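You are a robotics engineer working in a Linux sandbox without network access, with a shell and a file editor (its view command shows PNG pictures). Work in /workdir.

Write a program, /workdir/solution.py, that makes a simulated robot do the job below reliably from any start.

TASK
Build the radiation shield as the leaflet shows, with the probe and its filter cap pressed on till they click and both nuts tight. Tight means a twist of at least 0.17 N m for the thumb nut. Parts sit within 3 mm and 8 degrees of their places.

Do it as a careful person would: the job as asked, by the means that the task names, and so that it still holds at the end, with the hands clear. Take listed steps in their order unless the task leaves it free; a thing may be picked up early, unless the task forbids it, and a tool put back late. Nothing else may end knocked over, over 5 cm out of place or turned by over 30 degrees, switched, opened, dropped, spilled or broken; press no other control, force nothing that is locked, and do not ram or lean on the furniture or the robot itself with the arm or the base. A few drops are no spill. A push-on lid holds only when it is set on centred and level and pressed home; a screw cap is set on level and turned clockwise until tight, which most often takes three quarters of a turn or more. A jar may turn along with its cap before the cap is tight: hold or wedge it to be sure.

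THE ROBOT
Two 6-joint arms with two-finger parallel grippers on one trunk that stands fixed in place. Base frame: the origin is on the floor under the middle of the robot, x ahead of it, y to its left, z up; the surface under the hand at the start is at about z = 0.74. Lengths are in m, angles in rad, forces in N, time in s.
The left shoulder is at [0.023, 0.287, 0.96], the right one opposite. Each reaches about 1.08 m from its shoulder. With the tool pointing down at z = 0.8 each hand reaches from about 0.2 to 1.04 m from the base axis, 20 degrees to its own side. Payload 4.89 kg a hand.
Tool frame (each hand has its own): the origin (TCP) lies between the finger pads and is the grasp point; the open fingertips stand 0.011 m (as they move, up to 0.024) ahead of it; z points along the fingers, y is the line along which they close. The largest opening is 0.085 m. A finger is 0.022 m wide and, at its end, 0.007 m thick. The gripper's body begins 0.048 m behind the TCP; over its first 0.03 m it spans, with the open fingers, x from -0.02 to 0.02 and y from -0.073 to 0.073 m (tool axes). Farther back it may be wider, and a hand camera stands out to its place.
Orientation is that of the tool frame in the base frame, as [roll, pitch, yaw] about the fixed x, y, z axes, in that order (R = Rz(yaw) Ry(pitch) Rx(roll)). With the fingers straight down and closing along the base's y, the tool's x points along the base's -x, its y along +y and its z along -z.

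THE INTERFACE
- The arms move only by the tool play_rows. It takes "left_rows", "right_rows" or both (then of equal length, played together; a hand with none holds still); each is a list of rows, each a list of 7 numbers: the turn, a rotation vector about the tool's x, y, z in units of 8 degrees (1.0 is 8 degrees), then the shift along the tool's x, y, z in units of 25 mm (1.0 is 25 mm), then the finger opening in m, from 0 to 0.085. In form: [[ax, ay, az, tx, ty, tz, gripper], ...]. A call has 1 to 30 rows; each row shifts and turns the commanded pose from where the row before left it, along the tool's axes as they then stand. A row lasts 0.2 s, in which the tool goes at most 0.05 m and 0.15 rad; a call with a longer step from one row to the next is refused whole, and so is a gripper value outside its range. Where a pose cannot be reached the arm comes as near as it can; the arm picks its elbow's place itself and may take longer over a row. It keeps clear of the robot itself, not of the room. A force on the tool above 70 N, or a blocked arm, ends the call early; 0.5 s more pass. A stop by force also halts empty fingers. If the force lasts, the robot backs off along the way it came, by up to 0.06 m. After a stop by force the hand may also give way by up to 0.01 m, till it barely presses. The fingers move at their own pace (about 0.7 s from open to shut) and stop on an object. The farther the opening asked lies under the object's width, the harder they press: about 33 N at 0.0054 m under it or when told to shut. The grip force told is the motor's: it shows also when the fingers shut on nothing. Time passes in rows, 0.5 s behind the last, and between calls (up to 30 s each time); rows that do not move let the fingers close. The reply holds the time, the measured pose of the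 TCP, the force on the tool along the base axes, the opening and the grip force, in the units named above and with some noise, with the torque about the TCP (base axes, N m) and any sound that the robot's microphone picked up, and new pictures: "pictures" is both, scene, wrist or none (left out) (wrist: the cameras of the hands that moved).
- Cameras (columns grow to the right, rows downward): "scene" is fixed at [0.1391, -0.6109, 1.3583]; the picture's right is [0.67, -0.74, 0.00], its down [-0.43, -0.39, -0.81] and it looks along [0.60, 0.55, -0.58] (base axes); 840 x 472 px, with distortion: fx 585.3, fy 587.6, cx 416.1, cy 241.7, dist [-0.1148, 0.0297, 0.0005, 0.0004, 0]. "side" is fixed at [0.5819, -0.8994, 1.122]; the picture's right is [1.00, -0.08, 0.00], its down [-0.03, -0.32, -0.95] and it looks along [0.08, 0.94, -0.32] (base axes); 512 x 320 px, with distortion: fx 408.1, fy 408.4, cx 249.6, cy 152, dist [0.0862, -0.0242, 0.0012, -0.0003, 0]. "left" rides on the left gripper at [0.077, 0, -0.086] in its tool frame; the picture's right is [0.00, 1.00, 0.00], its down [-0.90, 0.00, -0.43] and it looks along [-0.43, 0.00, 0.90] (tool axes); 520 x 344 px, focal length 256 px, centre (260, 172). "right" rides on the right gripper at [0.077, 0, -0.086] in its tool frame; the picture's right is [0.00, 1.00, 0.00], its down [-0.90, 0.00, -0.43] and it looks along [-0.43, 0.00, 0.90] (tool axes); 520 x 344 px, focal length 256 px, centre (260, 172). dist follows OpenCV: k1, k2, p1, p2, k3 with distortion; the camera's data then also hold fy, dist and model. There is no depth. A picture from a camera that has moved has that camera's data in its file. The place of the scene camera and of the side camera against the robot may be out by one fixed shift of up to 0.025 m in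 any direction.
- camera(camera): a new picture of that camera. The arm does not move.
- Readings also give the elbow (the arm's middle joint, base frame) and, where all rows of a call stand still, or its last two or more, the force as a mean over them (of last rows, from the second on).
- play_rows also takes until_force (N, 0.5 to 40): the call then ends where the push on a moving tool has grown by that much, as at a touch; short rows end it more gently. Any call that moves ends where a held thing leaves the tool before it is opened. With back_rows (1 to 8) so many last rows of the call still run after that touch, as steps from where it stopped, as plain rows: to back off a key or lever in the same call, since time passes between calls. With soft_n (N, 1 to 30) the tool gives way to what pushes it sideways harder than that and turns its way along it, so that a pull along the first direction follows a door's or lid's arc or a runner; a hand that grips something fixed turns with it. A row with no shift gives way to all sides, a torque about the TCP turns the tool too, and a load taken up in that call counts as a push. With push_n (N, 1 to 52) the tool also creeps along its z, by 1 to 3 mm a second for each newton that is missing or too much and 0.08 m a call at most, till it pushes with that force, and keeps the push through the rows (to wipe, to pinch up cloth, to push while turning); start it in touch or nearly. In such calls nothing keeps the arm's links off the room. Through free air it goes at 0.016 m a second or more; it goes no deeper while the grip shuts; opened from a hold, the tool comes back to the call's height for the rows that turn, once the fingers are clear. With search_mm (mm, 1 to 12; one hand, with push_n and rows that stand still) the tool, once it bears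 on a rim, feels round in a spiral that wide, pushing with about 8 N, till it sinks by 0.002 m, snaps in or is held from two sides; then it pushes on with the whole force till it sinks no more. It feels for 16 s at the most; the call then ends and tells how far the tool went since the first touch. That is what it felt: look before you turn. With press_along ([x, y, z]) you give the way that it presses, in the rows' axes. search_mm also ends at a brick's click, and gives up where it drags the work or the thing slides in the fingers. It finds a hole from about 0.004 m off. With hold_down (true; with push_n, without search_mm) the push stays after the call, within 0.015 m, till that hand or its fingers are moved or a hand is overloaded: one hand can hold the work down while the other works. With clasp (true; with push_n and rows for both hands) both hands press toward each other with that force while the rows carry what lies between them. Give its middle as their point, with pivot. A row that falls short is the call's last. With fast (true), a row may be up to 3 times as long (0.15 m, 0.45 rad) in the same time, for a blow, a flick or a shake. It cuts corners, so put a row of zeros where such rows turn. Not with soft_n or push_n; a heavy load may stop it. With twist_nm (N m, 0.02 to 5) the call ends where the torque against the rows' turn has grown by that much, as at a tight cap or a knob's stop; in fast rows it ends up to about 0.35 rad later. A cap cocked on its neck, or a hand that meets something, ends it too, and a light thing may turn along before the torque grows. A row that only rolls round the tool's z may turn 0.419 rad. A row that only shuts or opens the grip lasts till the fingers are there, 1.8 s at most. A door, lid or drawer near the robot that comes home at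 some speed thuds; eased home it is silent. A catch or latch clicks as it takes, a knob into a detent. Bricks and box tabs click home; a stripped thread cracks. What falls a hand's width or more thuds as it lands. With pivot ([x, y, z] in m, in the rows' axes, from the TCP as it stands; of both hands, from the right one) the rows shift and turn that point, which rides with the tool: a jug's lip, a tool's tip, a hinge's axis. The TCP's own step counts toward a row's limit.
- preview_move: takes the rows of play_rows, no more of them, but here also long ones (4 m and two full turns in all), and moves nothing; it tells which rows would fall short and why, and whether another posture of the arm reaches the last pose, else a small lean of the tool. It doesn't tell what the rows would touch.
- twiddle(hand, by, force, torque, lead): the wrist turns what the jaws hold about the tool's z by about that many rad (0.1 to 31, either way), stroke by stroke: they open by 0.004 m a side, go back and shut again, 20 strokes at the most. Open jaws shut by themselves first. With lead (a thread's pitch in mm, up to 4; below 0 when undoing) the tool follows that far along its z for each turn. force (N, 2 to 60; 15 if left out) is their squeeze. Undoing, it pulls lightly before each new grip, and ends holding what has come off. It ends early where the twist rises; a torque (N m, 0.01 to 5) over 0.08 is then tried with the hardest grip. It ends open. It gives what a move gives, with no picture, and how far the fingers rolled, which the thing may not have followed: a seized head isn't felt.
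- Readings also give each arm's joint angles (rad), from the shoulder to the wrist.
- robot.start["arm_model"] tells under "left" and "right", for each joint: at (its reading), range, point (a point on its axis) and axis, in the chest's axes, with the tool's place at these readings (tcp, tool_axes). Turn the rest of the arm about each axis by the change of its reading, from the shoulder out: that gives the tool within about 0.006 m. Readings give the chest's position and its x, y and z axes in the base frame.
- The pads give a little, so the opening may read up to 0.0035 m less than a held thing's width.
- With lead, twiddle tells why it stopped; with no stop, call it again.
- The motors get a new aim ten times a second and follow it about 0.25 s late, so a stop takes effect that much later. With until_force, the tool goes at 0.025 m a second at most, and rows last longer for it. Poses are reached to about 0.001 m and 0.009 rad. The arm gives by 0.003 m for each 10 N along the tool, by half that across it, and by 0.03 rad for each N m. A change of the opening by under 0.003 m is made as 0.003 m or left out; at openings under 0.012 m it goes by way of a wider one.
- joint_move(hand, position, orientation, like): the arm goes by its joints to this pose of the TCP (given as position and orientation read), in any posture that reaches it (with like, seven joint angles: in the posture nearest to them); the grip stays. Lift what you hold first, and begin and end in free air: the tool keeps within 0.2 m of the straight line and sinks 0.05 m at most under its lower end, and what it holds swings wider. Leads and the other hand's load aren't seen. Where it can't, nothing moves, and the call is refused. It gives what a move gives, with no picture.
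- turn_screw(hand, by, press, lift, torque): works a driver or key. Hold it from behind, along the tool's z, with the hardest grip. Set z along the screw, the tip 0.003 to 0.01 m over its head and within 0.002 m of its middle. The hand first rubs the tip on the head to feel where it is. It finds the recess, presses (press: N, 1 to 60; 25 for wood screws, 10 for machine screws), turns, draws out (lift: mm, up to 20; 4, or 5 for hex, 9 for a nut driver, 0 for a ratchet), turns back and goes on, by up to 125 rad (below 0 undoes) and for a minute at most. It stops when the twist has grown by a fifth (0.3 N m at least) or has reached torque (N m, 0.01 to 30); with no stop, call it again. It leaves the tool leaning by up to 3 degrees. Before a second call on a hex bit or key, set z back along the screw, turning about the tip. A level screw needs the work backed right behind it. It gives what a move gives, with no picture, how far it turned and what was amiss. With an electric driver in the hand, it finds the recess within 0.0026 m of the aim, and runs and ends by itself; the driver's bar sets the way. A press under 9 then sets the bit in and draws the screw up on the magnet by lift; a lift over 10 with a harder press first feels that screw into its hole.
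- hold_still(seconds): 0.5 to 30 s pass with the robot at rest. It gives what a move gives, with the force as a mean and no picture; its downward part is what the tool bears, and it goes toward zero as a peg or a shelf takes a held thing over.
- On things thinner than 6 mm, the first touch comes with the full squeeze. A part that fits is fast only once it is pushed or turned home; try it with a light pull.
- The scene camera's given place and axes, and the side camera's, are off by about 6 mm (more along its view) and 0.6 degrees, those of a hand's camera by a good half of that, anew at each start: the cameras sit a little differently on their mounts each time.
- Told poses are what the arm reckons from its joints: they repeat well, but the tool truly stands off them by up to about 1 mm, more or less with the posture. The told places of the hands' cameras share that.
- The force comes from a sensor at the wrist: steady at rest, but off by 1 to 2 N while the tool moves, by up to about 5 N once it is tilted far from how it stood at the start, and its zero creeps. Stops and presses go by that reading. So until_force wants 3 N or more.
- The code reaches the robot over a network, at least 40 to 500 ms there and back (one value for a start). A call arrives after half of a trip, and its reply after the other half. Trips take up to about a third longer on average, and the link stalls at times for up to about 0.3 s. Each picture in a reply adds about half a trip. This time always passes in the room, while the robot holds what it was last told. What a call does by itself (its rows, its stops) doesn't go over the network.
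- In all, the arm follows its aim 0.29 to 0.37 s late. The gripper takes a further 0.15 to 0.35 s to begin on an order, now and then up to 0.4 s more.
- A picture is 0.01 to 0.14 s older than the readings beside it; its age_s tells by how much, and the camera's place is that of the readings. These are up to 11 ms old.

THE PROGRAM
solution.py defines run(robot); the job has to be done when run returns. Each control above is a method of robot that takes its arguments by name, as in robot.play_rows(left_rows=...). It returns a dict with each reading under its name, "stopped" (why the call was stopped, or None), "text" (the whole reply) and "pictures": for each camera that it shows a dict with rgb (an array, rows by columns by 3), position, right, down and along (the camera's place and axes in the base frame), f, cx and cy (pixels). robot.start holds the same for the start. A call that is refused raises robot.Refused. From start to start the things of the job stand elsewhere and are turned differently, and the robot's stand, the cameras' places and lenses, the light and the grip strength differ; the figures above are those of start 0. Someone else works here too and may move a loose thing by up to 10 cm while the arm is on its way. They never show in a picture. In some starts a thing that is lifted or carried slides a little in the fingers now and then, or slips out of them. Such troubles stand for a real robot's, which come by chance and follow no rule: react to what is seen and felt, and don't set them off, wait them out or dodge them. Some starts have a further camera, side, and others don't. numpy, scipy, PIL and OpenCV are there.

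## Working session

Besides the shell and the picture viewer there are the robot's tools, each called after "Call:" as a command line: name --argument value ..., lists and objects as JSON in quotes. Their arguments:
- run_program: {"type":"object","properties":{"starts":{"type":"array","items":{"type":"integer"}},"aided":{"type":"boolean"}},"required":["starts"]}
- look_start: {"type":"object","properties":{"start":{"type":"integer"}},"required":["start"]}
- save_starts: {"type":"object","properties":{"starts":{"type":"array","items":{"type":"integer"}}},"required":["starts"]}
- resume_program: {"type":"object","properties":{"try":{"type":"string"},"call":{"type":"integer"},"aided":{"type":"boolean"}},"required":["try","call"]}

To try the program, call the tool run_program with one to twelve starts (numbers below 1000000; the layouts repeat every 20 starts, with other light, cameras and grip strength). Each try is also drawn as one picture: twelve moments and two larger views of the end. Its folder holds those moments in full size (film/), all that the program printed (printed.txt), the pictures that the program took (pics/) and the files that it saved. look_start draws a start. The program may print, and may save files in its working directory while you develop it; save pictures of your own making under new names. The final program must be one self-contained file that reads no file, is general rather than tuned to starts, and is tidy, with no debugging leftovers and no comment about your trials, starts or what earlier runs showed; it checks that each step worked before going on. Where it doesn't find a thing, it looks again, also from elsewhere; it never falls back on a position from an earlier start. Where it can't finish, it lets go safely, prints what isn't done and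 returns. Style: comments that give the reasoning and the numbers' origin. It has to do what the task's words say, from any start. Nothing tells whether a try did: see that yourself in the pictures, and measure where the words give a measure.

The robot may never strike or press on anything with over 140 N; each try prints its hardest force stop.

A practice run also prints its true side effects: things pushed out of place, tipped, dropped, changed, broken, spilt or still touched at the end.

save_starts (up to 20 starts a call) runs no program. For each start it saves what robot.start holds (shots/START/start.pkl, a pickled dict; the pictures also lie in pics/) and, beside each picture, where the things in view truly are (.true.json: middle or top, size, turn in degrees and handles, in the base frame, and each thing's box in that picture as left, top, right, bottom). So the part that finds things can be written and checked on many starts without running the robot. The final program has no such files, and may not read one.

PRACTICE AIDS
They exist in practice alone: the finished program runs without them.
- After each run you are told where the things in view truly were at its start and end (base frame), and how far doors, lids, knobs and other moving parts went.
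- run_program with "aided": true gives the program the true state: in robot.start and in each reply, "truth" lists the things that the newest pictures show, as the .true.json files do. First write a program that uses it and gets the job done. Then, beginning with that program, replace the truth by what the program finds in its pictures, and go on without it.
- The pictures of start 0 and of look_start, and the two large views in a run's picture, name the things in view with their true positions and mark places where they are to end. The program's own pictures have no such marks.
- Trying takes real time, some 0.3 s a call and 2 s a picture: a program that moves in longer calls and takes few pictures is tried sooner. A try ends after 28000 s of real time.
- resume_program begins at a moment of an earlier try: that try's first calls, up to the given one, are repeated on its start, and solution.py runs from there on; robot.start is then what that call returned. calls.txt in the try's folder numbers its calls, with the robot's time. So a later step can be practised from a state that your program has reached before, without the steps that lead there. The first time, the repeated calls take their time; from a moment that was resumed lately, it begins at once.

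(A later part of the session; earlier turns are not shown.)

```bash
cd /workdir && cat src/80_job.py
```

```text
# ---------------------------------------------------------------------------------------------
# The job
# ---------------------------------------------------------------------------------------------

# A spacer and a plate's deck make one storey; the deck's underside is 11 mm over the plate's foot.
STOREY, DECK = 16.9 * MM, 11 * MM

# The rods are thinner for the length of their thread, and a part can catch on the step below it.
THREAD = 14 * MM

# A part finds its rod from 1.2 mm off under this push, and does not yet shift between the pads.
PUSH = 8.0

# Half as much again as the 0.17 N m that is asked for.
TIGHT = 0.26

# Where to try a part that stands on a rim: twice as aimed, then all round at 1.8 mm.
FEELING = [0 * UP] * 2 + [1.8 * MM * heading(a * DEG) for a in (0, 180, 60, 240, 120, 300)]

# A step of the leaflet: the part, the side of its rod (0 for the centre), and the heights of its
# foot over the base plate when it is home, when it meets its rod or socket, and when it has gone as
# far as it goes by itself. The hand may let it go by slide before that.
Step = collections.namedtuple("Step", "name shape side home meets rests slide")


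def leaflet_steps():
    yield Step("the probe", PROBE, 0, 1.5 * MM, 12 * MM, 4 * MM, 0)
    yield Step("the filter cap", CAP, 0, 40.5 * MM, 51.6 * MM, 40.5 * MM, 5 * MM)
    for storey in range(5):
        floor, name = storey * STOREY, f"louvre plate {storey + 1}" if storey < 4 else "the roof"
        for side, hand in ((-1, "right"), (1, "left")):
            yield Step(f"the {hand} spacer under {name}", SPACER, side, floor, ROD_LENGTH, floor,
                       ROD_LENGTH - 0.01 - floor)
        deck = floor + SPACER.height
        yield Step(name, PLATE if storey < 4 else ROOF, 0, deck - DECK, ROD_LENGTH - DECK,
                   deck - DECK, ROD_LENGTH - 0.01 - deck)
    for side, hand in ((-1, "right"), (1, "left")):
        yield Step(f"the {hand} thumb nut", NUT, side, 5 * STOREY, ROD_LENGTH, 89 * MM, 0)


class Job(Workshop):
    """Builds the shield."""

    def __init__(self, robot):
        super().__init__(robot)
        self.load = None                     # the plan under way, and the thing in the hand's axes
        self.placer = None                   # the arm that has set on the part of the present step

    def on_base(self, side, height):
        return self.bench.base.pose @ Pose((0, side * ROD_OFFSET, height))

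    def handiness(self, thing):
        """Things that stand upright, free and on top come first, those that gave trouble last."""
        free = min(norm(other.middle - thing.middle) - other.shape.bulk
                   for other in self.bench.things if other is not thing)
        setbacks = sum(norm(pose.p - thing.middle) < 0.04
                       for arm in self.arms for pose in arm.shunned)
        return min(free, 0.04) + 0.03 * thing.pose.z[2] + thing.middle[2] - setbacks

    def choose(self, shape, seat):
        """A plan toward the seat for a thing of this shape, and the close views it rests on."""
        unchecked, views = set(self.bench.loose), []
        for _ in range(6):
            things = sorted((thing for thing in self.bench.loose if thing.shape is shape),
                            key=lambda thing: 0.012 * (thing in unchecked) - self.handiness(thing))
            if not things:
                raise Trouble(f"no {shape.name} was found")
            plan = next(filter(None, plans(self.bench, self.arms, things, seat)), None)
            if plan is None:
                break
            if plan.thing not in unchecked:
                return plan, views
            unchecked = set(self.bench.loose) - {plan.thing}
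            views = self.inspect(plan.thing)
        for arm in self.arms:
            arm.shunned.clear()
        raise Trouble(f"there is no way to take the {shape.name}")

    def grasp(self, plan, pose):
        """Shuts the hand on the thing at the pose, and gives the thing as it sits in the hand."""
        arm, thing = plan.arm, plan.thing
        arm.lower(pose, 5, 3 * MM)
        if norm(arm.pose.p - pose.p) > 3 * MM:
            raise Trouble(f"something was in the way to the {thing.shape.name}")
        arm.set_opening(0)
        if arm.width < MM or abs(arm.width - plan.width + MM) > 2.5 * MM:
            arm.set_opening(plan.opening)
            raise Trouble(f"the grip missed the {thing.shape.name}")
        # The closing fingers have centred the thing between them.
        landing = (arm.pose.p - pose.p) @ pose.R * (1, 0, 1)
        return Thing(thing.shape, pose.inverse() @ thing.pose).shifted(-landing)

    def pick(self, plan, views):
        """Takes the thing after a last look from right over it."""
        arm, thing, others = plan.arm, plan.thing, self.bench.things
        arm.opening = plan.opening
        view = self.travel(arm, plan.pick.shifted(0.045 * UP))
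        before = thing.middle
        fit([thing], [view] + [v for v in views if v.arm is arm], (3, 2, 1.5), others=others)
        print("   hover", round(support(thing, [view], others), 2), ((thing.middle - before) / MM).round(1))
        if support(thing, [view], others) < 0.35:
            raise Trouble(f"the {thing.shape.name} has moved")
        pose = plan.pick.shifted(thing.middle - before)
        arm.move(pose.shifted(0.025 * UP), 0.01)
        held = self.grasp(plan, pose)
        self.bench.loose.remove(thing)
        return held

    def sight(self, held, view):
        """Corrects by a picture how the thing sits in the hand, and gives it as it was seen."""
        seen, axes = Thing(held.shape, view.tool @ held.pose), view.tool.R
        if held.shape in DISCS:
            firm = loose = leeway(1, 1, 3, 2, 5, 0.01)
        else:
            # One picture doesn't tell how far away a small thing is.
            ray = unit(seen.middle - view.camera.p)
            axes = np.c_[unit(cross(axes[:, 1], ray)), axes[:, 1], ray]
            firm, loose = leeway(3, 1, 0.01, 0.01, 0.01, 0.01), leeway(5, 1, 0.01, 0.01, 15, 0.01)
        # It may have slid and swivelled between the pads, but that has to show clearly.
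        slid = [seen.turned(angle * DEG * axes[:, 1]).shifted(-sag * MM * UP)
                for angle in (-20, -8, 8, 20) for sag in (0, 4)]
        fit([seen], [view], (4, 3, 2, 2, 1.5), firm, axes=axes)
        fit(slid, [view], (4, 3, 2, 2, 1.5), loose, axes=axes)
        best = max([seen] + slid, key=lambda guess: support(guess, [view]) + 0.17 * (guess is seen))
        if held.shape in DISCS:
            # Only the rod holes tell its spin, and they are faint over the white shield.
            spins = [best] + [best.turned(angle * DEG * best.pose.z) for angle in range(-12, 13)]
            scores = np.array([np.sum(agreement(spin, [view]) - UNDECIDED) for spin in spins])
            if scores.max() > scores[0] + 6:                   # a fifth of a hole's rim
                best = spins[scores.argmax()]
        print("   sight", round(support(best, [view]), 2), ((view.tool.local(best.middle) - held.middle) / MM).round(1), (turn_vector(view.tool.R.T @ best.pose.R @ held.pose.R.T) / DEG).round(1), round(view.width / MM, 1), round(support(seen, [view]), 2))
        if support(best, [view]) < 0.3:
            raise Trouble(f"the {held.shape.name} has shifted in the hand")
        held.pose = view.tool.inverse() @ best.pose
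        return best

    def track_base(self, views, others=()):
        """The base has some play between its rails, and each push may shift it."""
        bench, before = self.bench, self.bench.base.pose
        fit([bench.base], views, (3, 2, 1.5, 1), SLIDING, [*bench.built, *others])
        print("   base", (bench.base.pose.p / MM).round(1)[:2], round(bearing(bench.base.pose.R[:, 0]) / DEG, 1), round(support(bench.base, views, [*bench.built, *others]), 2), len(views))
        for thing in bench.built:
            thing.pose = bench.base.pose @ before.inverse() @ thing.pose

    def rub(self, arm, radius, twist=0.0, about=UP):
        """Circles with a push of about 4 N, so that a part drops off the step that it rests on."""
        centre = Pose(arm.pose.p - 1.5 * MM * UP, arm.aim.R)
        twisted = centre.turned(turn(twist * UP), about)
        arm.play([twisted.shifted(radius * way) for way in circle(0, 1)] + [centre])

    def slide_down(self, arm, held, bottom):
        """Follows a part down its rod, past the step where the thread ends."""
        for radius, twist in ((1, 0), (1.6, 0), (1.1, 1), (1.1, -1)):
            if arm.pose.p[2] - bottom.p[2] > 2.5 * MM:
                self.rub(arm, radius * MM, twist * DEG, arm.aim(held.middle))
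                arm.lower(Pose([*arm.aim.p[:2], bottom.p[2]], arm.aim.R), 5, 1.5 * MM)
                print("   rub", radius, twist, ((arm.pose.p - bottom.p) / MM).round(1))

    def insert(self, plan, held):
        """Lowers the held thing onto its rod or into its socket, feeling round if need be."""
        arm, entry, base = plan.arm, plan.seat.entry, self.bench.base
        goal, arm.clicks = base.pose.inverse() @ plan.goal, 0
        # A chamfer stops a part within 2.5 mm, but a disc that has found only one rod tips in the
        # grip and seems to go farther. The probe goes hardly in at all unless it is pressed.
        caught = {PROBE: 0.8, PLATE: 7, ROOF: 7}.get(held.shape, 4) * MM
        for count, offset in enumerate(FEELING):
            if count < 2:
                home = base.pose @ goal @ held.pose.inverse()
                view = self.travel(arm, home.shifted((entry + 0.014) * UP), held)
                seen = self.sight(held, view)
                if held.shape not in DISCS:                    # those hide the rods
                    self.track_base([view], [seen])
            # A thing can only slide in the pads' plane, so that direction is tried first.
            home = base.pose @ goal @ held.pose.inverse()
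            home = home.shifted(turn((bearing(home.R[:, 1]) + np.pi / 2) * UP) @ offset)
            bottom = home.shifted(plan.drop * UP)
            if Room(self.bench).arm_gap(arm, bottom, plan.width, 1) < 0:
                raise Trouble(f"the {held.shape.name} sits too crooked in the hand")
            for height in (7 * MM, 4 * MM):
                arm.move(home.shifted((entry + height) * UP), 0.01)
            depth = entry - plan.drop - arm.lower(bottom, PUSH, 1.5 * MM)
            print("   try", count, "depth", round(depth / MM, 1), "short", round((entry - plan.drop - depth) / MM, 1), ((arm.pose.p - home.p)[:2] / MM).round(1), arm.reading("force"))
            if depth > caught:
                if entry > THREAD:
                    self.slide_down(arm, held, bottom)
                return
            arm.lift(max(depth, 0) + 8 * MM)
        raise Trouble(f"the {held.shape.name} did not go on")

    def hand_over(self, plan, held):
        """Passes the held thing to the other hand, and gives that one's plan and hold."""
        giver, relay, back = plan.arm, plan.relay, Pose(-0.06 * UP)
        taker, thing, grip = relay.arm, relay.thing, plan.goal.inverse() @ relay.pick
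        view = self.travel(giver, plan.goal @ held.pose.inverse(), held)
        thing.pose = self.sight(held, view).pose
        taker.opening = relay.opening
        taker.move(thing.pose @ grip @ back @ back)
        try:
            taker.move(thing.pose @ grip @ back, 0.02, rest=2, pictures="wrist")
            fit([thing], [View(taker)], (4, 3, 2, 1.5), leeway(3, 3, 3, 1, 1, 1))
            print("   taker", round(support(thing, [View(taker)]), 2), ((thing.pose.p - (view.tool @ held.pose).p) / MM).round(1))
            taker.move(thing.pose @ grip @ Pose(-0.025 * UP), 0.01)
            self.load = relay, self.grasp(relay, thing.pose @ grip)
            giver.set_opening(giver.width + 2 * RELEASE)
            giver.move(giver.aim @ back, 0.005)
        finally:
            taker.move(taker.aim @ back @ back, 0.01)
        return self.load

    def lay_down(self, arm, held, pose):
        pose = pose @ held.pose.inverse()
        self.travel(arm, pose.shifted(0.02 * UP), held)
        arm.lower(pose)

    def let_go(self, arm):
        self.load = None
        arm.set_opening(arm.width + 2 * RELEASE + MM)
        arm.lift(0.03)

    def bring(self, shape, seat):
        """Sets a thing of this shape on the seat, by way of the mat if need be. Gives the arm."""
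        for _ in range(6):
            plan, views = self.choose(shape, seat)
            try:
                held = self.pick(plan, views)
                self.load = plan, held
                if plan.relay:
                    plan, held = self.hand_over(plan, held)
                if plan.seat is seat:
                    self.insert(plan, held)
                else:
                    self.lay_down(plan.arm, held, plan.goal.shifted(plan.drop * UP))
                self.let_go(plan.arm)
            except Trouble:
                plan.arm.shunned.append(plan.pick)
                raise
            if plan.seat is seat:
                return plan.arm
            self.bench.loose.append(Thing(held.shape, plan.goal))
        raise Trouble(f"the {shape.name} would not lie as it was laid")

    def locate(self, step, part, views):
        """Gives the part the pose over its home that the views show, and tells if they show it."""
        part.pose = self.on_base(step.side, step.rests)
        self.track_base(views)
        others = [thing for thing in self.bench.things if thing is not part]
        guesses = [Thing(step.shape, self.on_base(step.side, height))
                   for height in np.arange(step.home, step.meets + 3 * MM, 5 * MM)]
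        if step.shape in DISCS:
            # Hanging by one hole, a disc sags 10 degrees till the other jams; it may also swing.
            guesses += [guess.turned(guess.pose.R @ (sag, sway, 0) * DEG) for guess in guesses[1:]
                        for sag in (-10, 0, 10) for sway in (-12, 0, 12) if sag or sway]
        fit(guesses, views, (5, 4, 3, 2, 1.5), leeway(1, 1, 4, 4, 4, 1), others)
        scores = [likeness(guess, views, others) for guess in guesses]
        part.pose = guesses[np.argmax(scores)].pose
        print("   built", step.shape.name, ((part.pose.p - self.on_base(step.side, step.home).p) / MM).round(1), round(angle_between(part.pose.z, UP) / DEG, 1), np.round(scores, 2)[:3], np.round(max(scores[3:] + [0]), 2), len(views))
        return max(scores) > UNDECIDED

    def is_home(self, step, part):
        """Looks for the part from two sides, if need be with the other hand too."""
        middle = self.on_base(step.side, step.home + step.shape.height / 2).p
        for arm in sorted(self.arms, key=lambda arm: arm is not self.placer):
            arm.opening = WIDEST
            views = [view for facing in (-35 * DEG, 35 * DEG)
                     for view in self.look(arm, middle, facing, 45 * DEG, 0.19 + step.shape.radius)]
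            if self.locate(step, part, views):
                lean = angle_between(part.pose.z, UP) / DEG
                return (part.pose.p[2] < BASE_TOP + step.home + 2.5 * MM
                        and lean < (3 if step.shape in DISCS else 7))
        self.bench.built.remove(part)
        self.placer = None
        raise Trouble(f"the {step.shape.name} is not where it was let go")

    def touch(self, point, opening, depth):
        """Sets the fingertips on the point, which may give way by the depth."""
        arm = self.placer
        arm.opening = opening
        # Turned so, the hand passes between the rods.
        outward = bearing(point - arm.shoulder)
        facing = outward + wrap(bearing(self.bench.base.pose.R[:, 1]) - outward, np.pi)
        pose = Pose(point + fingertip(opening) * UP, tool_axes(facing))
        self.travel(arm, pose.shifted(0.025 * UP))
        # The gripper mends a small miss of its opening by a step of 3 mm, which would pinch.
        arm.opening = arm.width if opening else 0.0
        arm.lower(pose.shifted(-depth * UP))

    def tap(self, step, part):
        """Frees a part that hangs, with the fingertips astride the rod where it is highest."""
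        side = step.side or -np.sign(part.pose.z @ self.bench.base.pose.R[:, 1])
        self.touch(self.on_base(side, ROD_LENGTH - 0.01).p, 0.01, 0.04)
        for radius in (1.2 * MM, 1.8 * MM):
            self.rub(self.placer, radius)
        self.let_go(self.placer)

    def press(self, part):
        """Presses the probe by its shoulder, or the cap by its top, harder till it clicks."""
        arm = self.placer
        height, opening = (38 * MM, 9.5 * MM) if part.shape is PROBE else (CAP.height, 0)
        self.touch(part.pose(height * UP), opening, 3 * MM)
        # The arm gives like a spring, 30 mm for 50 N, and its stop comes about 3 N late for each mm
        # of a row. Push fits take 45 N at the most: what bears more in silence was home before.
        for force, step in ((15, 2), (25, 2), (35, 2), (40, 3), (40, 5)):
            arm.lower(arm.aim.shifted(-0.045 * UP), force, step * MM)
            print("   press", force, step, (arm.pose.p / MM).round(1), arm.reading("force"), arm.width)
            if arm.clicks:
                break
        self.let_go(arm)

    def tighten(self, step, nut):
        """Runs the nut down its six turns of thread, till it bears on the roof."""
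        arm = self.placer
        arm.opening = 34 * MM
        # The fingertips have to circle over the roof's knob, which leaves them 6 mm of the nut's
        # head. A hard grip needs 5 mm, so they are set back up after each 0.6 mm that they follow.
        knob = BASE_TOP + step.home - PLATE.height + ROOF.height
        height = knob + 1.1 * MM + fingertip(2 * NUT.radius)
        start = arm.rolled(np.r_[nut.middle[:2], height], -UP, 0)
        self.travel(arm, start.shifted(0.03 * UP))
        arm.lower(start)
        rolled, stops = 0, 0
        for _ in range(20):
            arm.reply = self.robot.twiddle(hand=arm.side, by=4, torque=TIGHT, lead=1)
            arm.aim, arm.opening = arm.pose, arm.width
            rolled += arm.reply["fingers rolled"]
            stops = stops + 1 if "rose to the torque" in (arm.reply["stopped"] or "") else 0
            print("   tw", arm.reply["stopped"], arm.reply["fingers rolled"], ((arm.pose.p - start.p) / MM).round(1), arm.width)
            if arm.width < NUT.radius:
                raise Trouble("the fingers slid off the thumb nut")
            # An early stop may be a finger that has met something, and has to repeat itself.
            if stops > (rolled < 30):
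                arm.lift(0.03)
                return
            arm.move(Pose(start.p, arm.aim.R))
        raise Trouble("the thumb nut did not get tight")

    def mount(self, step):
        """Does one step of the leaflet, or what is left of it after a trouble."""
        if self.placer is None:
            poses = spun(self.on_base(step.side, step.rests), 2 if step.shape in DISCS else 24)
            self.placer = self.bring(step.shape, Seat(poses, step.meets - step.rests, step.slide))
            # Till it has been seen, the hands keep clear of the highest place where it may be.
            self.bench.built.append(Thing(step.shape, self.on_base(step.side, step.meets)))
        part, fastened = self.bench.built[-1], step.shape not in (PROBE, CAP, NUT)
        for _ in range(4):
            if self.is_home(step, part) and fastened:
                self.placer = None
                return
            if step.shape is NUT:
                self.tighten(step, part)
            elif step.shape in (PROBE, CAP):
                self.press(part)
            else:
                self.tap(step, part)
            fastened = True
        raise Trouble(f"the {step.shape.name} does not go home")

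    def put_back(self):
        """Lays what a hand still holds back where it was taken from."""
        if self.load:
            plan, held = self.load
            if plan.arm.width > plan.width / 2:
                self.lay_down(plan.arm, held, plan.thing.pose)
            self.let_go(plan.arm)

    def recover(self):
        self.put_back()
        if self.bench and self.placer is None:
            self.survey()

    def retire(self):
        self.put_back()
        self.make_way(None)

    def attempt(self, name, action):
        """Tries the action till it works, and tells whether it did."""
        for count in range(6):
            try:
                if count:
                    self.recover()
                action()
                return True
            # The numerical errors are those of fits to pictures that show too little.
            except (Trouble, self.robot.Refused, ValueError, cv2.error) as trouble:
                print(f"Trouble with {name}: {trouble}.")
        return False


def run(robot):
    job, steps = Job(robot), list(leaflet_steps())
    if job.attempt("finding the kit", job.explore):
        while steps and job.attempt(steps[0].name, functools.partial(job.mount, steps[0])):
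            steps.pop(0)
    undone = [step.name for step in steps]
    if not job.attempt("clearing the hands", job.retire):
        undone.append("clearing the hands")
    print(f"Not done: {', '.join(undone)}." if undone else "The shield is built.")
```

```bash
cd /workdir && cat src/30_arm.py src/70_robot.py
```

```text
# ---------------------------------------------------------------------------------------------
# The arms and their cameras
# ---------------------------------------------------------------------------------------------

class Trouble(Exception):
    """A step did not work out."""


WIDEST = 0.085

# The hand camera's told place on the tool. Its axes are the picture's right, down and along.
TOLD_MOUNT = Pose((0.077, 0, -0.086),
                  turn(-np.arcsin(0.4302) * LEFT) @ turn(90 * DEG * UP))


def fingertip(opening):
    """How far the fingertips stand ahead of the TCP: they swing on links of 57.5 mm."""
    return np.sqrt(0.0575 ** 2 - (opening / 2 - 0.0055) ** 2) - 0.033


def tool_axes(facing, tilt=0.0):
    """Fingers down with the camera looking toward facing; tilt swings the fingers that way too."""
    return turn(facing * UP) @ turn((np.pi - tilt) * LEFT)


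class Arm:
    """One arm: its kinematics, its moves and its last readings."""

    # Link lengths, from robot.start["arm_model"].
    UPPER, FORE, OFFSET, WRIST, HAND = 0.425, 0.392, 0.134, 0.1, 0.242

    def __init__(self, robot, side):
        self.robot, self.side = robot, side
        self.inward = 1 if side == "right" else -1
        self.shoulder = np.array([0.06, -0.42 * self.inward, 0.96])
        self.parked = Pose((0.36, -0.55 * self.inward, 1.05), tool_axes(0))
        self.mount, self.bias = TOLD_MOUNT, np.zeros(3)
        self.shunned = []                    # poses at which something went wrong
        self.clicks = 0
        self.reply = robot.start
        self.aim = self.pose
        self.opening = min(self.width, WIDEST)

    def reading(self, name):
        return np.array(self.reply[f"{self.side}_{name}"])

    @property
    def pose(self):
        axes = Rotation.from_euler("xyz", self.reading("orientation")).as_matrix()
        return Pose(self.reading("position") + self.bias, axes)

    @property
    def width(self):
        return float(self.reading("width"))

    def wrist(self, p, z):
        """For a TCP and tool axis: the wrist's link, and its joints from the hand inward."""
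        centre = p - self.HAND * z
        way = centre - self.shoulder
        swivel = bearing(way) - self.inward * np.arcsin(min(1, self.OFFSET / norm(way[:2])))
        across = heading(swivel + np.pi / 2)
        link = unit(cross(z, across))
        knuckle = centre - self.WRIST * link
        return link, np.array([centre, knuckle, knuckle - self.inward * self.OFFSET * across])

    def roll(self, pose):
        """The last joint's angle; at 0 the camera is on the side of the arm's own base."""
        link = self.wrist(pose.p, pose.z)[0]
        return np.arctan2(link @ pose.R[:, 1], -link @ pose.R[:, 0])

    def rolled(self, p, z, roll):
        x = turn(roll * z) @ -self.wrist(p, z)[0]
        return Pose(p, np.c_[x, cross(z, x), z])

    def reaches(self, pose):
        """Whether the pose leaves some room to the joints' ends, the trunk and the other hand."""
        link, (centre, knuckle, forearm_end) = self.wrist(pose.p, pose.z)
        span = norm(forearm_end - self.shoulder)
        if not 0.17 < span < self.UPPER + self.FORE - 0.012 or abs(self.roll(pose)) > 2.95:
            return False
        forearm_pitch = (angle_between(forearm_end - self.shoulder, UP) + np.arccos(
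            (self.FORE ** 2 + span ** 2 - self.UPPER ** 2) / (2 * self.FORE * span)))
        wrist_folded = forearm_pitch - angle_between(link, UP) > 3.1
        wrist_straight = abs(unit(knuckle - forearm_end) @ pose.z) > 0.92
        over_trunk = min(knuckle[0], forearm_end[0]) < 0.2 and knuckle[2] < 0.87
        crowded = min(norm(p[:2] - self.parked.p[:2] * (1, -1)) for p in (pose.p, centre)) < 0.27
        shunned = any(norm(pose.p - bad.p) < 0.01 and abs(pose.R - bad.R).max() < 0.2
                      for bad in self.shunned)
        return not (wrist_folded or wrist_straight or over_trunk or crowded or shunned)

    def path(self, start, end, step=0.045, bend=0.14):
        """One pose a row. The roll goes the way that the last joint allows, not the short one."""
        rolls = self.roll(start), self.roll(end)
        lean = turn_vector(swing(start.z, end.z))
        count = int(norm(end.p - start.p) / step) + 1
        while True:
            poses = [self.rolled(start.p + t * (end.p - start.p), turn(t * lean) @ start.z,
                                 np.interp(t, (0, 1), rolls))
                     for t in np.linspace(0, 1, count + 1)]
            most = max(norm(turn_vector(a.R.T @ b.R)) for a, b in zip(poses, poses[1:]))
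            if most <= bend:
                return poses[1:]
            if count > 150:
                raise Trouble("the wrist would have to flip")
            count = int(count * most / bend) + 1

    def rows(self, poses):
        steps = [a.inverse() @ b for a, b in zip([self.aim] + poses, poses)]
        rows = [[*turn_vector(s.R) / (8 * DEG), *s.p / 0.025, self.opening] for s in steps]
        return {f"{self.side}_rows": np.array(rows).tolist()}

    def play(self, poses, pictures=None, **options):
        """Runs the poses as rows, as far as the arm reaches or till a touch that is waited for."""
        for first in range(0, len(poses), 30):
            batch = poses[first:first + 30]
            if pictures and first + 30 >= len(poses):
                options["pictures"] = pictures
            self.reply = self.robot.play_rows(**self.rows(batch), **options)
            stopped, text = self.reply["stopped"], self.reply["text"]
            touched, short = "on the row's line" in text, "out of reach" in text
            self.clicks += bool(re.search("heard.*(snap|click)", text))
            # Rows are relative to a commanded pose that is never told. The arm lands about 0.5 mm
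            # beside it, so readings only nudge its estimate, unless the robot has set it anew.
            goal, pose = batch[-1], self.pose
            if touched:
                way = unit(goal.p - self.aim.p)
                self.aim = goal.shifted((pose.p - goal.p) @ way * way)
            else:
                anew = stopped or short or norm(pose.p - goal.p) > 3 * MM
                gain = 1.0 if anew else 0.4
                self.aim = Pose(goal.p + gain * (pose.p - goal.p),
                                turn(gain * turn_vector(pose.R @ goal.R.T)) @ goal.R)
            if stopped and not touched:
                raise Trouble(stopped.split(";")[0].split(": ")[-1])
            if short or touched:
                return

    def move(self, pose, step=0.045, rest=0, **options):
        self.play(self.path(self.aim, pose, step) + [pose] * rest, **options)

    def lower(self, pose, force=4.0, step=2 * MM):
        """Feels its way toward the pose, and tells how far over it the tool has stopped."""
        self.move(pose, step, until_force=force)
        return self.pose.p[2] - pose.p[2]

    def lift(self, height):
        self.move(self.aim.shifted(height * UP), 0.01)

    def set_opening(self, opening):
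        self.opening = float(np.clip(opening, 0, WIDEST))
        self.play([self.aim])

    def looking_at(self, point, distance, axes):
        """The tool pose with these axes that has the point in the middle of the picture."""
        return Pose(point - axes @ self.mount(distance * UP), axes)
# ---------------------------------------------------------------------------------------------
# Looking and moving about the bench
# ---------------------------------------------------------------------------------------------

# Where each hand looks to survey its half of the bench: ahead of and beside the mat's middle, and
# the hand's turn. Pictures from 0.3 m span 0.6 by 0.3 m, so that each spot shows in three or more.
SURVEY = ((-0.06, 0.1, 0), (-0.06, 0.24, -40), (-0.06, 0.38, 40), (-0.06, 0.36, -40),
          (0.11, 0.36, -40), (0.11, 0.38, 40), (0.11, 0.24, -40), (0.11, 0.1, 0))


class Workshop:
    """The two arms and what they know of the bench."""

    def __init__(self, robot):
        self.robot = robot
        self.arms = [Arm(robot, "left"), Arm(robot, "right")]
        self.bench = None
        self.surveys = 0

    def make_way(self, arm):
        for other in self.arms:
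            if other is not arm and norm(other.aim.p - other.parked.p) > 0.02:
                other.play(self.route(other, other.parked))

    def travel(self, arm, goal, load=None):
        """Takes the hand to the goal with the other one out of its way, and gives its view."""
        self.make_way(arm)
        for _ in range(3):
            arm.play(self.route(arm, goal, load) + [goal] * 2, pictures="wrist")
            if norm(arm.pose.p - goal.p) < 4 * MM and arm.side in arm.reply["pictures"]:
                return View(arm)
        arm.shunned.append(goal)
        raise Trouble("a pose was out of reach")

    def route(self, arm, goal, load=None):
        if self.bench is None:
            return arm.path(arm.aim, goal)
        return Room(self.bench).route(arm, goal, load)

    def look(self, arm, point, facing, slant, distance):
        """A view of the point along a line that slants from the vertical, or as near as can be."""
        room, poses = Room(self.bench), []
        for (flatter, farther), turned, tilt in itertools.product(
                ((1, 1), (0.7, 1.2), (0.3, 1.4)), np.arange(-90, 91, 30) * DEG, (0, 20 * DEG)):
            sight = np.sin(flatter * slant) * heading(facing) - np.cos(flatter * slant) * UP
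            axes = tool_axes(facing + turned, tilt)
            pose = Pose(point - farther * distance * sight - axes @ arm.mount.p, axes)
            right, down, along = sight @ axes @ arm.mount.R
            # The fingers fill the picture's lower third.
            if (abs(right) < 0.62 * along and -0.4 * along < down < 0.08 * along
                    and arm.reaches(pose) and room.headroom(arm, pose) > 0):
                poses.append((10 * farther + tilt + abs(arm.roll(pose) - arm.roll(arm.aim)), pose))
        return [self.travel(arm, pose) for _, pose in sorted(poses, key=lambda p: p[0])[:1]]

    def sweep(self, centre):
        """Views of the whole bench. Each sweep looks from other places than the one before."""
        views, turning = [], (-1) ** self.surveys
        self.surveys += 1
        for arm in self.arms:
            arm.opening = WIDEST
            for ahead, aside, facing in SURVEY:
                axes = tool_axes(-arm.inward * turning * facing * DEG)
                pose = arm.looking_at(centre + (ahead, -arm.inward * aside, 0), 0.3, axes)
                if arm.reaches(pose):
                    views.append(self.travel(arm, pose))
        return views

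    def spot_mat(self):
        """The rough middle of the green mat, seen from high up and near the robot."""
        points = []
        for arm in self.arms:
            arm.move(Pose((0.36, -0.22 * arm.inward, 1.12), tool_axes(0)), rest=2, pictures="wrist")
            view = View(arm)
            green = cv2.erode(view.layer("green") & view.free, np.ones((7, 7)))
            rays = view.rays(np.argwhere(green)[:, ::-1])
            points.append(view.camera.p + rays * (MAT - view.camera.p[2]) / rays[:, 2:])
        if sum(map(len, points)) < 3000:
            raise Trouble("the mat was not found")
        return np.percentile(np.vstack(points), (0.3, 99.7), axis=0).mean(0)

    def circle_base(self, arm, base):
        """Close views from right over the base with the wrist at all its turns, and two slanted."""
        poses = [arm.rolled(base.pose((ROD_LENGTH + 0.05) * UP), -UP, roll * DEG)
                 for roll in range(-150, 151, 60)]
        outward = bearing(base.pose.p - arm.shoulder)
        poses += [arm.looking_at(base.middle, 0.25, tool_axes(outward + aside * DEG, 22 * DEG))
                  for aside in (-40, 40)]
        arm.move(poses[2].shifted(0.05 * UP))
        return [self.travel(arm, pose) for pose in poses if arm.reaches(pose)]

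    def calibrate(self, bench, views):
        """Finds how each camera sits on its hand, and makes both arms agree on the base's place."""
        bases = []
        for arm in self.arms:
            own = [view for view in views if view.arm is arm]
            base = Thing(BASE, Pose([*bench.base.pose.p[:2], BASE_TOP],
                                    turn(bearing(bench.base.pose.R[:, 0]) * UP)))
            discs = list(filter(None, (bench.identify_disc(d, own) for d in bench.spot_discs(own))))
            fit([base] + discs, own, (6, 5, 4, 3, 2, 2, 1.5, 1.5),
                [SLIDING] + [LEANING] * len(discs), arms=[arm])
            bases.append(base.pose.p)
        for arm, place in zip(self.arms, bases):
            arm.bias = np.mean(bases, axis=0) - place
        for view in views:
            view.place_camera()
        bench.base.pose = Pose(np.mean(bases, axis=0), base.pose.R)

    def explore(self):
        """Finds the mat, the base, the fixtures and the kit."""
        bench = Bench(self.spot_mat())
        views = self.sweep(bench.mat.p)
        # The big discs can be matched even while the cameras' places are still some mm out.
        for arm in self.arms:
            own = [view for view in views if view.arm is arm]
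            fit(bench.spot_discs(own), own, (8, 6, 4, 3, 2, 1.5), LEANING, arms=[arm])
        bench.find_base(views, bench.find_mat(views))
        for arm in reversed(self.arms):
            self.make_way(arm)
            views += self.circle_base(arm, bench.base)
        self.calibrate(bench, views)
        if support(bench.base, views) < 0.25:
            raise Trouble("the base was not found")
        bench.find_mat(views)
        bench.chart_fixtures(views)
        bench.find_loose(views, bench.mat.p, 1)
        self.bench = bench

    def survey(self):
        self.bench.find_loose(self.sweep(self.bench.mat.p), self.bench.mat.p, 1)

    def inspect(self, thing):
        """Looks closely at a thing and its neighbours, lists them anew, and gives the views."""
        arm, point = nearest_first(self.arms, thing)[0], thing.middle
        outward, distance = bearing(point - arm.shoulder), 0.155 + thing.shape.radius
        arm.opening = WIDEST
        # Which end is which shows only from the ends.
        lying = abs(thing.pose.z[2]) < 0.9
        facings = bearing(thing.pose.z) + np.r_[0, np.pi] if lying else outward + np.r_[-1.05, 1.05]
        views = [view for facing in facings
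                 for view in self.look(arm, point, facing, 30 * DEG, distance)]
        if len(views) < 2:
            views += self.look(arm, point, outward + np.pi, 20 * DEG, distance)
        if len(views) >= 2:
            self.bench.find_loose(views, point, 0.05 + thing.shape.radius)
        return views
```

```bash
cd /workdir && cat src/60_plans.py
```

```text
# ---------------------------------------------------------------------------------------------
# Planning grips and ways
# ---------------------------------------------------------------------------------------------

def box_points(boxes, spacing):
    """Points all over the faces of boxes."""
    points = []
    for low, high in boxes:
        steps = [np.linspace(a, b, int((b - a) / spacing) + 2) for a, b in zip(low, high)]
        grid = np.stack(np.meshgrid(*steps), -1).reshape(-1, 3)
        points.append(grid[((grid == low) | (grid == high)).any(1)])
    return np.vstack(points)


@functools.lru_cache(maxsize=32)
def finger_points(*openings):
    return np.vstack([box_points(gripper_boxes(w)[[0, 1, 4, 5]], 3 * MM) for w in openings])


@functools.lru_cache(maxsize=None)
def body_points(opening):
    """The links and palm, the camera, the connector opposite, and the round body behind them."""
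    fittings = np.array([((30, -24, -125), (100, 24, -78)), ((-60, -18, -130), (-30, 18, -85))])
    barrel = [0.039 * circle(0.039, 0.01) - back * UP for back in np.arange(0.095, 0.25, 0.015)]
    return np.vstack([box_points([*gripper_boxes(opening)[[2, 3, 6, 7]], *fittings * MM], 0.01),
                      *barrel])


# The underside of a ball that holds a joint of the wrist; the forearm's end is the stoutest.
JOINT = 0.07 * np.vstack([np.cos(a) * circle(np.cos(a), 0.4) - np.sin(a) * UP
                          for a in np.array([0, 25, 45, 63, 78, 90]) * DEG])


class Room:
    """The free room over the bench, without the thing that is being handled."""

    def __init__(self, bench, without=None):
        self.bench = bench
        self.heights = {0: bench.heights(thing for thing in bench.things if thing is not without)}

    def gap(self, points, margin):
        """How far the points stand over all that lies within the margin (mm) to their sides."""
        if margin not in self.heights:
            self.heights[margin] = grown(self.heights[0], margin)
        return (points[:, 2] - self.heights[margin][self.bench.cells(points)]).min()

    def arm_gap(self, arm, pose, opening, margin):
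        joints = arm.wrist(pose.p, pose.z)[1]
        forearm = joints[2] + 0.12 * unit(arm.shoulder + 0.15 * UP - joints[2])
        balls = np.linspace(joints, [*joints[1:], forearm], 3, False).reshape(-1, 1, 3) + JOINT
        return self.gap(np.vstack([pose(body_points(opening)), *balls]), margin)

    def admits(self, arm, pose, width, opening, margin):
        """Whether the hand has room at the pose to open and close between two widths."""
        return (self.gap(pose(finger_points(width, opening)), margin) > 1.5 * MM
                and arm.reaches(pose) and self.arm_gap(arm, pose, opening, 6) > 5 * MM)

    def headroom(self, arm, pose, load=None):
        """How far the hand and its load are over the least height for quick moves."""
        # Empty fingers may go to their new opening on the way, and reach farther as they close.
        widths = np.linspace(arm.width, arm.width if load else arm.opening, 4).round(3)
        points = pose(finger_points(*np.unique(widths)))
        if load:
            points = np.vstack([points, (pose @ load.pose)(load.shape.skin(6 * MM))])
        # Someone may have laid a thing where the mat was bare.
        return min(self.gap(points, 15), points[:, 2].min() - MAT - 0.01,
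                   self.arm_gap(arm, pose, widths.max(), 15)) - 0.02

    def route(self, arm, goal, load=None):
        """Poses that take the hand up, over all that is in its way, and down to the goal."""
        # Close to its own shoulder the arm cannot pass, so it may have to swing wide.
        middle = (arm.aim.p + goal.p) / 2
        outward = bearing(middle - arm.shoulder)
        wide = Pose([*(arm.shoulder + 0.48 * heading(outward))[:2], middle[2] + 0.04],
                    tool_axes(outward))
        ways = [arm.path(arm.aim, goal), arm.path(arm.aim, wide) + arm.path(wide, goal)]
        way = [arm.aim] + min(ways, key=lambda way: sum(not arm.reaches(pose) for pose in way))
        needs = [max(pose.p[2] - self.headroom(arm, pose, load)
                     for pose in [a] + arm.path(a, b, 0.015, 0.07)) for a, b in zip(way, way[1:])]
        # A load is carried low and at half speed, so that it doesn't tumble far if it slips.
        heights, step = [pose.p[2] for pose in way], (0.022, 0.12) if load else (0.049, 0.148)
        if load:
            heights[1:-1] = [pose.p[2] * (not arm.reaches(Pose([*pose.p[:2], need], pose.R)))
                             for pose, need in zip(way[1:-1], needs)]
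        levels = np.max([heights, [0] + needs, needs + [0]], axis=0)
        levels = np.minimum(np.maximum.accumulate(levels),
                            np.maximum.accumulate(levels[::-1])[::-1])
        way = [Pose([*pose.p[:2], level], pose.R) for pose, level in zip(way, levels)]
        # The arm follows late and would cut the two corners, so each takes a row of its own.
        way = [arm.aim, way[0], *way, way[-1], goal]
        return [pose for a, b in zip(way, way[1:]) for pose in arm.path(a, b, *step)]


# Where a part may go: its possible poses, the height over them at which it meets its rod or socket,
# and how far over them it may be let go, to slide the rest of the way.
Seat = collections.namedtuple("Seat", "poses entry slide", defaults=(0.0, 0.0))


def spun(pose, count):
    return [pose @ Pose(R=turn(a * UP)) for a in np.linspace(0, 2 * np.pi, count, False)]


def grips(thing):
    """The ways to take a thing, each as its cost, the tool's pose and the width between the pads.

    A grip is the better, the more of the wall lies within the pads and the less the hand tilts.
    """
    on_knob = thing.shape is ROOF and thing.overturned
    offset, width, low, high = SKIRT if on_knob else thing.shape.wall
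    axis = thing.pose.z
    if abs(axis[2]) > 0.9 or thing.shape in DISCS:
        closings = [(pose.R[:, 0], width) for pose in spun(thing.pose, 24)]
        down = axis if thing.overturned else -axis
    else:
        closings = [(side * unit(cross(UP, axis)), width) for side in (-1, 1)]
        closings += [(side * axis, thing.shape.height) for side in (-1, 1) if abs(axis[2]) < 0.25]
        down = -UP
    tilts = [0] if thing.shape in DISCS else [0, -15, 15, -25, 25, -35, 35, -45, 45]
    for (y, span), tilt in itertools.product(closings, tilts):
        z = turn(tilt * DEG * y) @ unit(down - (down @ y) * y)
        axes = np.stack([cross(y, z), y, z], axis=1)
        by_ends = abs(y @ axis) > 0.5
        wall = np.linspace(low - high, high - low, 9)[:, None] / 2 * axis @ axes
        centre = thing.middle if by_ends else thing.pose((low + high) / 2 * UP)
        # A plate held between its holes shows one of them to the camera, and takes pushes evenly.
        awkward = 0.5 * by_ends + (abs(y @ thing.pose.R[:, 1]) if offset else 0)
        for aside, depth in itertools.product([0] if offset else [0, -3, 3, -6, 6], range(12)):
            shift = np.array([aside, 0, -depth]) * MM
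            within = np.minimum(-(wall + shift)[:, 2], 11 * MM - abs(wall + shift)[:, 0])
            hold = np.clip(within / (2.5 * MM), 0, 1).mean()
            cost = 3 * (1 - hold) ** 2 + 0.04 * abs(aside) + 0.01 * abs(tilt) + 0.02 * depth
            for out in {-offset, offset} if hold > 0.25 else ():
                place = centre + out * y - axes @ shift - fingertip(span) * z
                yield cost + awkward, Pose(place, axes), span


# How snugly the fingers may go in: the gap at each pad, the margin (mm) round them, and the cost.
SNUGNESS = ((5 * MM, 4, 0), (4 * MM, 2, 0.6), (2.5 * MM, 1, 1.5))

# How far each pad draws back to let a thing go.
RELEASE = 4 * MM

# A relay is the plan by which the other hand takes the thing over at the goal.
Plan = collections.namedtuple("Plan", "arm thing pick width opening seat goal drop relay",
                              defaults=[None])


def handy_goals(arm, pick, grip, seat):
    """The seat's poses that the arm can give to a thing held so, with the cost of the turns."""
    for goal in seat.poses:
        tool = goal @ grip
        if tool.z[2] < -0.2 and arm.reaches(tool.shifted((seat.entry + 0.04) * UP)):
            swivel = abs(arm.roll(tool) - arm.roll(pick)) + 2 * angle_between(tool.z, pick.z)
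            yield 0.1 * (swivel + abs(arm.roll(tool))), goal


def placings(room, arm, grip, width, seat, goals):
    """Those of the goals at which the hand has room: cost, goal, and the height to let go at."""
    for cost, goal in goals:
        drops = np.linspace(seat.slide, 0, int(seat.slide / (2.5 * MM)) + 1)
        drops = list(itertools.takewhile(lambda drop: room.admits(
            arm, (goal @ grip).shifted(drop * UP), width, width + 2 * RELEASE, 2), drops))
        if drops:
            yield cost + 20 * drops[-1], goal, drops[-1]


@functools.lru_cache(maxsize=4)
def ranked_grips(arm, thing):
    ranks = [(cost + 0.05 * abs(arm.roll(pick)), pick, width) for cost, pick, width in grips(thing)]
    return sorted([(cost + extra, pick, width, width + 2 * gap, margin)
                   for cost, pick, width in ranks for gap, margin, extra in SNUGNESS],
                  key=lambda option: option[0])


def make_plan(room, arm, thing, seat, wanted=lambda pick: True):
    """The best way for the arm to take the thing to the seat in one go, if there is any."""
    goals, misfits, hopeless = {}, collections.Counter(), set()
    for _, pick, width, opening, margin in ranked_grips(arm, thing):
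        # Grips with the same attitude differ by millimetres, so a few stand for all of them.
        attitude = pick.R.tobytes()
        if attitude not in goals:
            goals[attitude] = list(handy_goals(arm, pick, thing.pose.inverse() @ pick, seat))
        if (goals[attitude] and misfits[attitude] < 12 and pick not in hopeless and wanted(pick)
                and room.admits(arm, pick, width, opening, margin)
                and arm.reaches(pick.shifted(0.06 * UP))):
            grip = thing.pose.inverse() @ pick
            if ways := list(placings(room, arm, grip, width, seat, goals[attitude])):
                _, goal, drop = min(ways, key=lambda way: way[0])
                return Plan(arm, thing, pick, width, opening, seat, goal, drop)
            misfits[attitude] += 1
            hopeless.add(pick)
    return None


def free_spots(room, shape):
    """The places on the mat that are farthest from everything else, if they can take the shape."""
    room_round = cv2.distanceTransform(np.uint8(abs(room.heights[0] - MAT) < MM), cv2.DIST_L2, 5)
    cells = peaks(room_round, max(30, shape.radius / MM + 6), 80)
    return [room.bench.place(cell) for cell in itertools.islice(cells, 4)]


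def nearest_first(arms, thing):
    return sorted(arms, key=lambda arm: norm(arm.shoulder - thing.middle))


def plan_straight(room, arms, thing, seat):
    plans = (make_plan(room, arm, thing, seat) for arm in nearest_first(arms, thing))
    return next(filter(None, plans), None)


def plan_aside(room, arms, thing):
    """A plan to lay the thing, the same way up, where there is more room."""
    lean = angle_between(thing.pose.z, UP) / DEG
    lean = min(RESTING_LEANS.get(thing.shape, [0]), key=lambda rest: abs(rest - lean))
    poses = [resting(thing.shape, spot, lean * DEG, 0).pose
             for spot in free_spots(room, thing.shape)]
    # The turn about its own axis is kept, and with it the side that the hand comes from.
    twist = turn(-bearing(thing.pose.R[2] * (-1, -1, 1)) * UP)
    return plan_straight(room, arms, thing, Seat(
        [(pose @ Pose(R=twist)).turned(turn(spin * UP), pose.p)
         for pose in poses for spin in np.arange(0, 360, 45) * DEG]))


def plan_turning(room, arms, thing, seat):
    """A plan to lay the thing down anew, so that it can be taken to its seat from there."""
    for spot, lean, spin in itertools.product(free_spots(room, thing.shape), (90, 0, 60),
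                                              (90, 270, 0, 180, 45, 135, 225, 315)):
        if lean in RESTING_LEANS.get(thing.shape, [0]):
            there = resting(thing.shape, spot, lean * DEG, spin * DEG)
            rest = Seat(spun(there.pose, 24), slide=5 * MM)
            plan = make_plan(room, nearest_first(arms, thing)[0], thing, rest)
            if plan and plan_straight(room, arms, there, seat):
                return plan
    return None


def plan_handover(room, arms, disc):
    """A plan to right an overturned disc: the other hand takes it by its top and lays it down."""
    rest = Seat([pose for spot in free_spots(room, disc.shape) for pose in spun(Pose(spot), 8)])
    giver, taker = nearest_first(arms, disc)
    # Hands that face each other squarely would have their wrists straight, so they meet at a slant.
    for ahead, slant in itertools.product((0.45, 0.4, 0.5), (50, 130)):
        axes = tool_axes(giver.inward * slant * DEG, 77 * DEG)
        plan = make_plan(room, giver, disc, Seat(spun(Pose((ahead, 0, 1.06), axes), 12)))
        if plan:
            side = plan.goal.R @ (disc.pose.local(plan.pick.p) * (1, 1, 0))
            relay = make_plan(room, taker, Thing(disc.shape, plan.goal), rest, lambda pick: (
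                disc.shape is ROOF or (pick.p - plan.goal.p) @ unit(side) < -0.03))
            if relay:
                return plan._replace(relay=relay)
    return None


def plans(bench, arms, things, seat):
    """Plans, or None for each try, that bring one of the things nearer to the seat."""
    rooms = functools.lru_cache(maxsize=None)(lambda thing: Room(bench, thing))
    for thing in things:
        yield plan_straight(rooms(thing), arms, thing, seat)
    for thing in things:
        if thing.shape in DISCS and thing.overturned:
            yield plan_handover(rooms(thing), arms, thing)
        elif aside := plan_aside(rooms(thing), arms, thing):
            yield plan_turning(rooms(thing), arms, thing, seat) or aside
    # What is hemmed in is freed by laying a neighbour aside, but only one that is part of the kit.
    for thing in things:
        for neighbour in sorted(bench.loose, key=lambda other: spacing(thing, other)):
            if neighbour is not thing and neighbour.shape is not RING:
                if spacing(thing, neighbour) < 0.03:
                    yield plan_aside(rooms(neighbour), arms, neighbour)


def spacing(one, other):
    """The gap between two things, seen from above."""
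    a, b = (thing.pose(thing.shape.skin(6 * MM))[:, :2] for thing in (one, other))
    return norm(a[:, None] - b).min()
```

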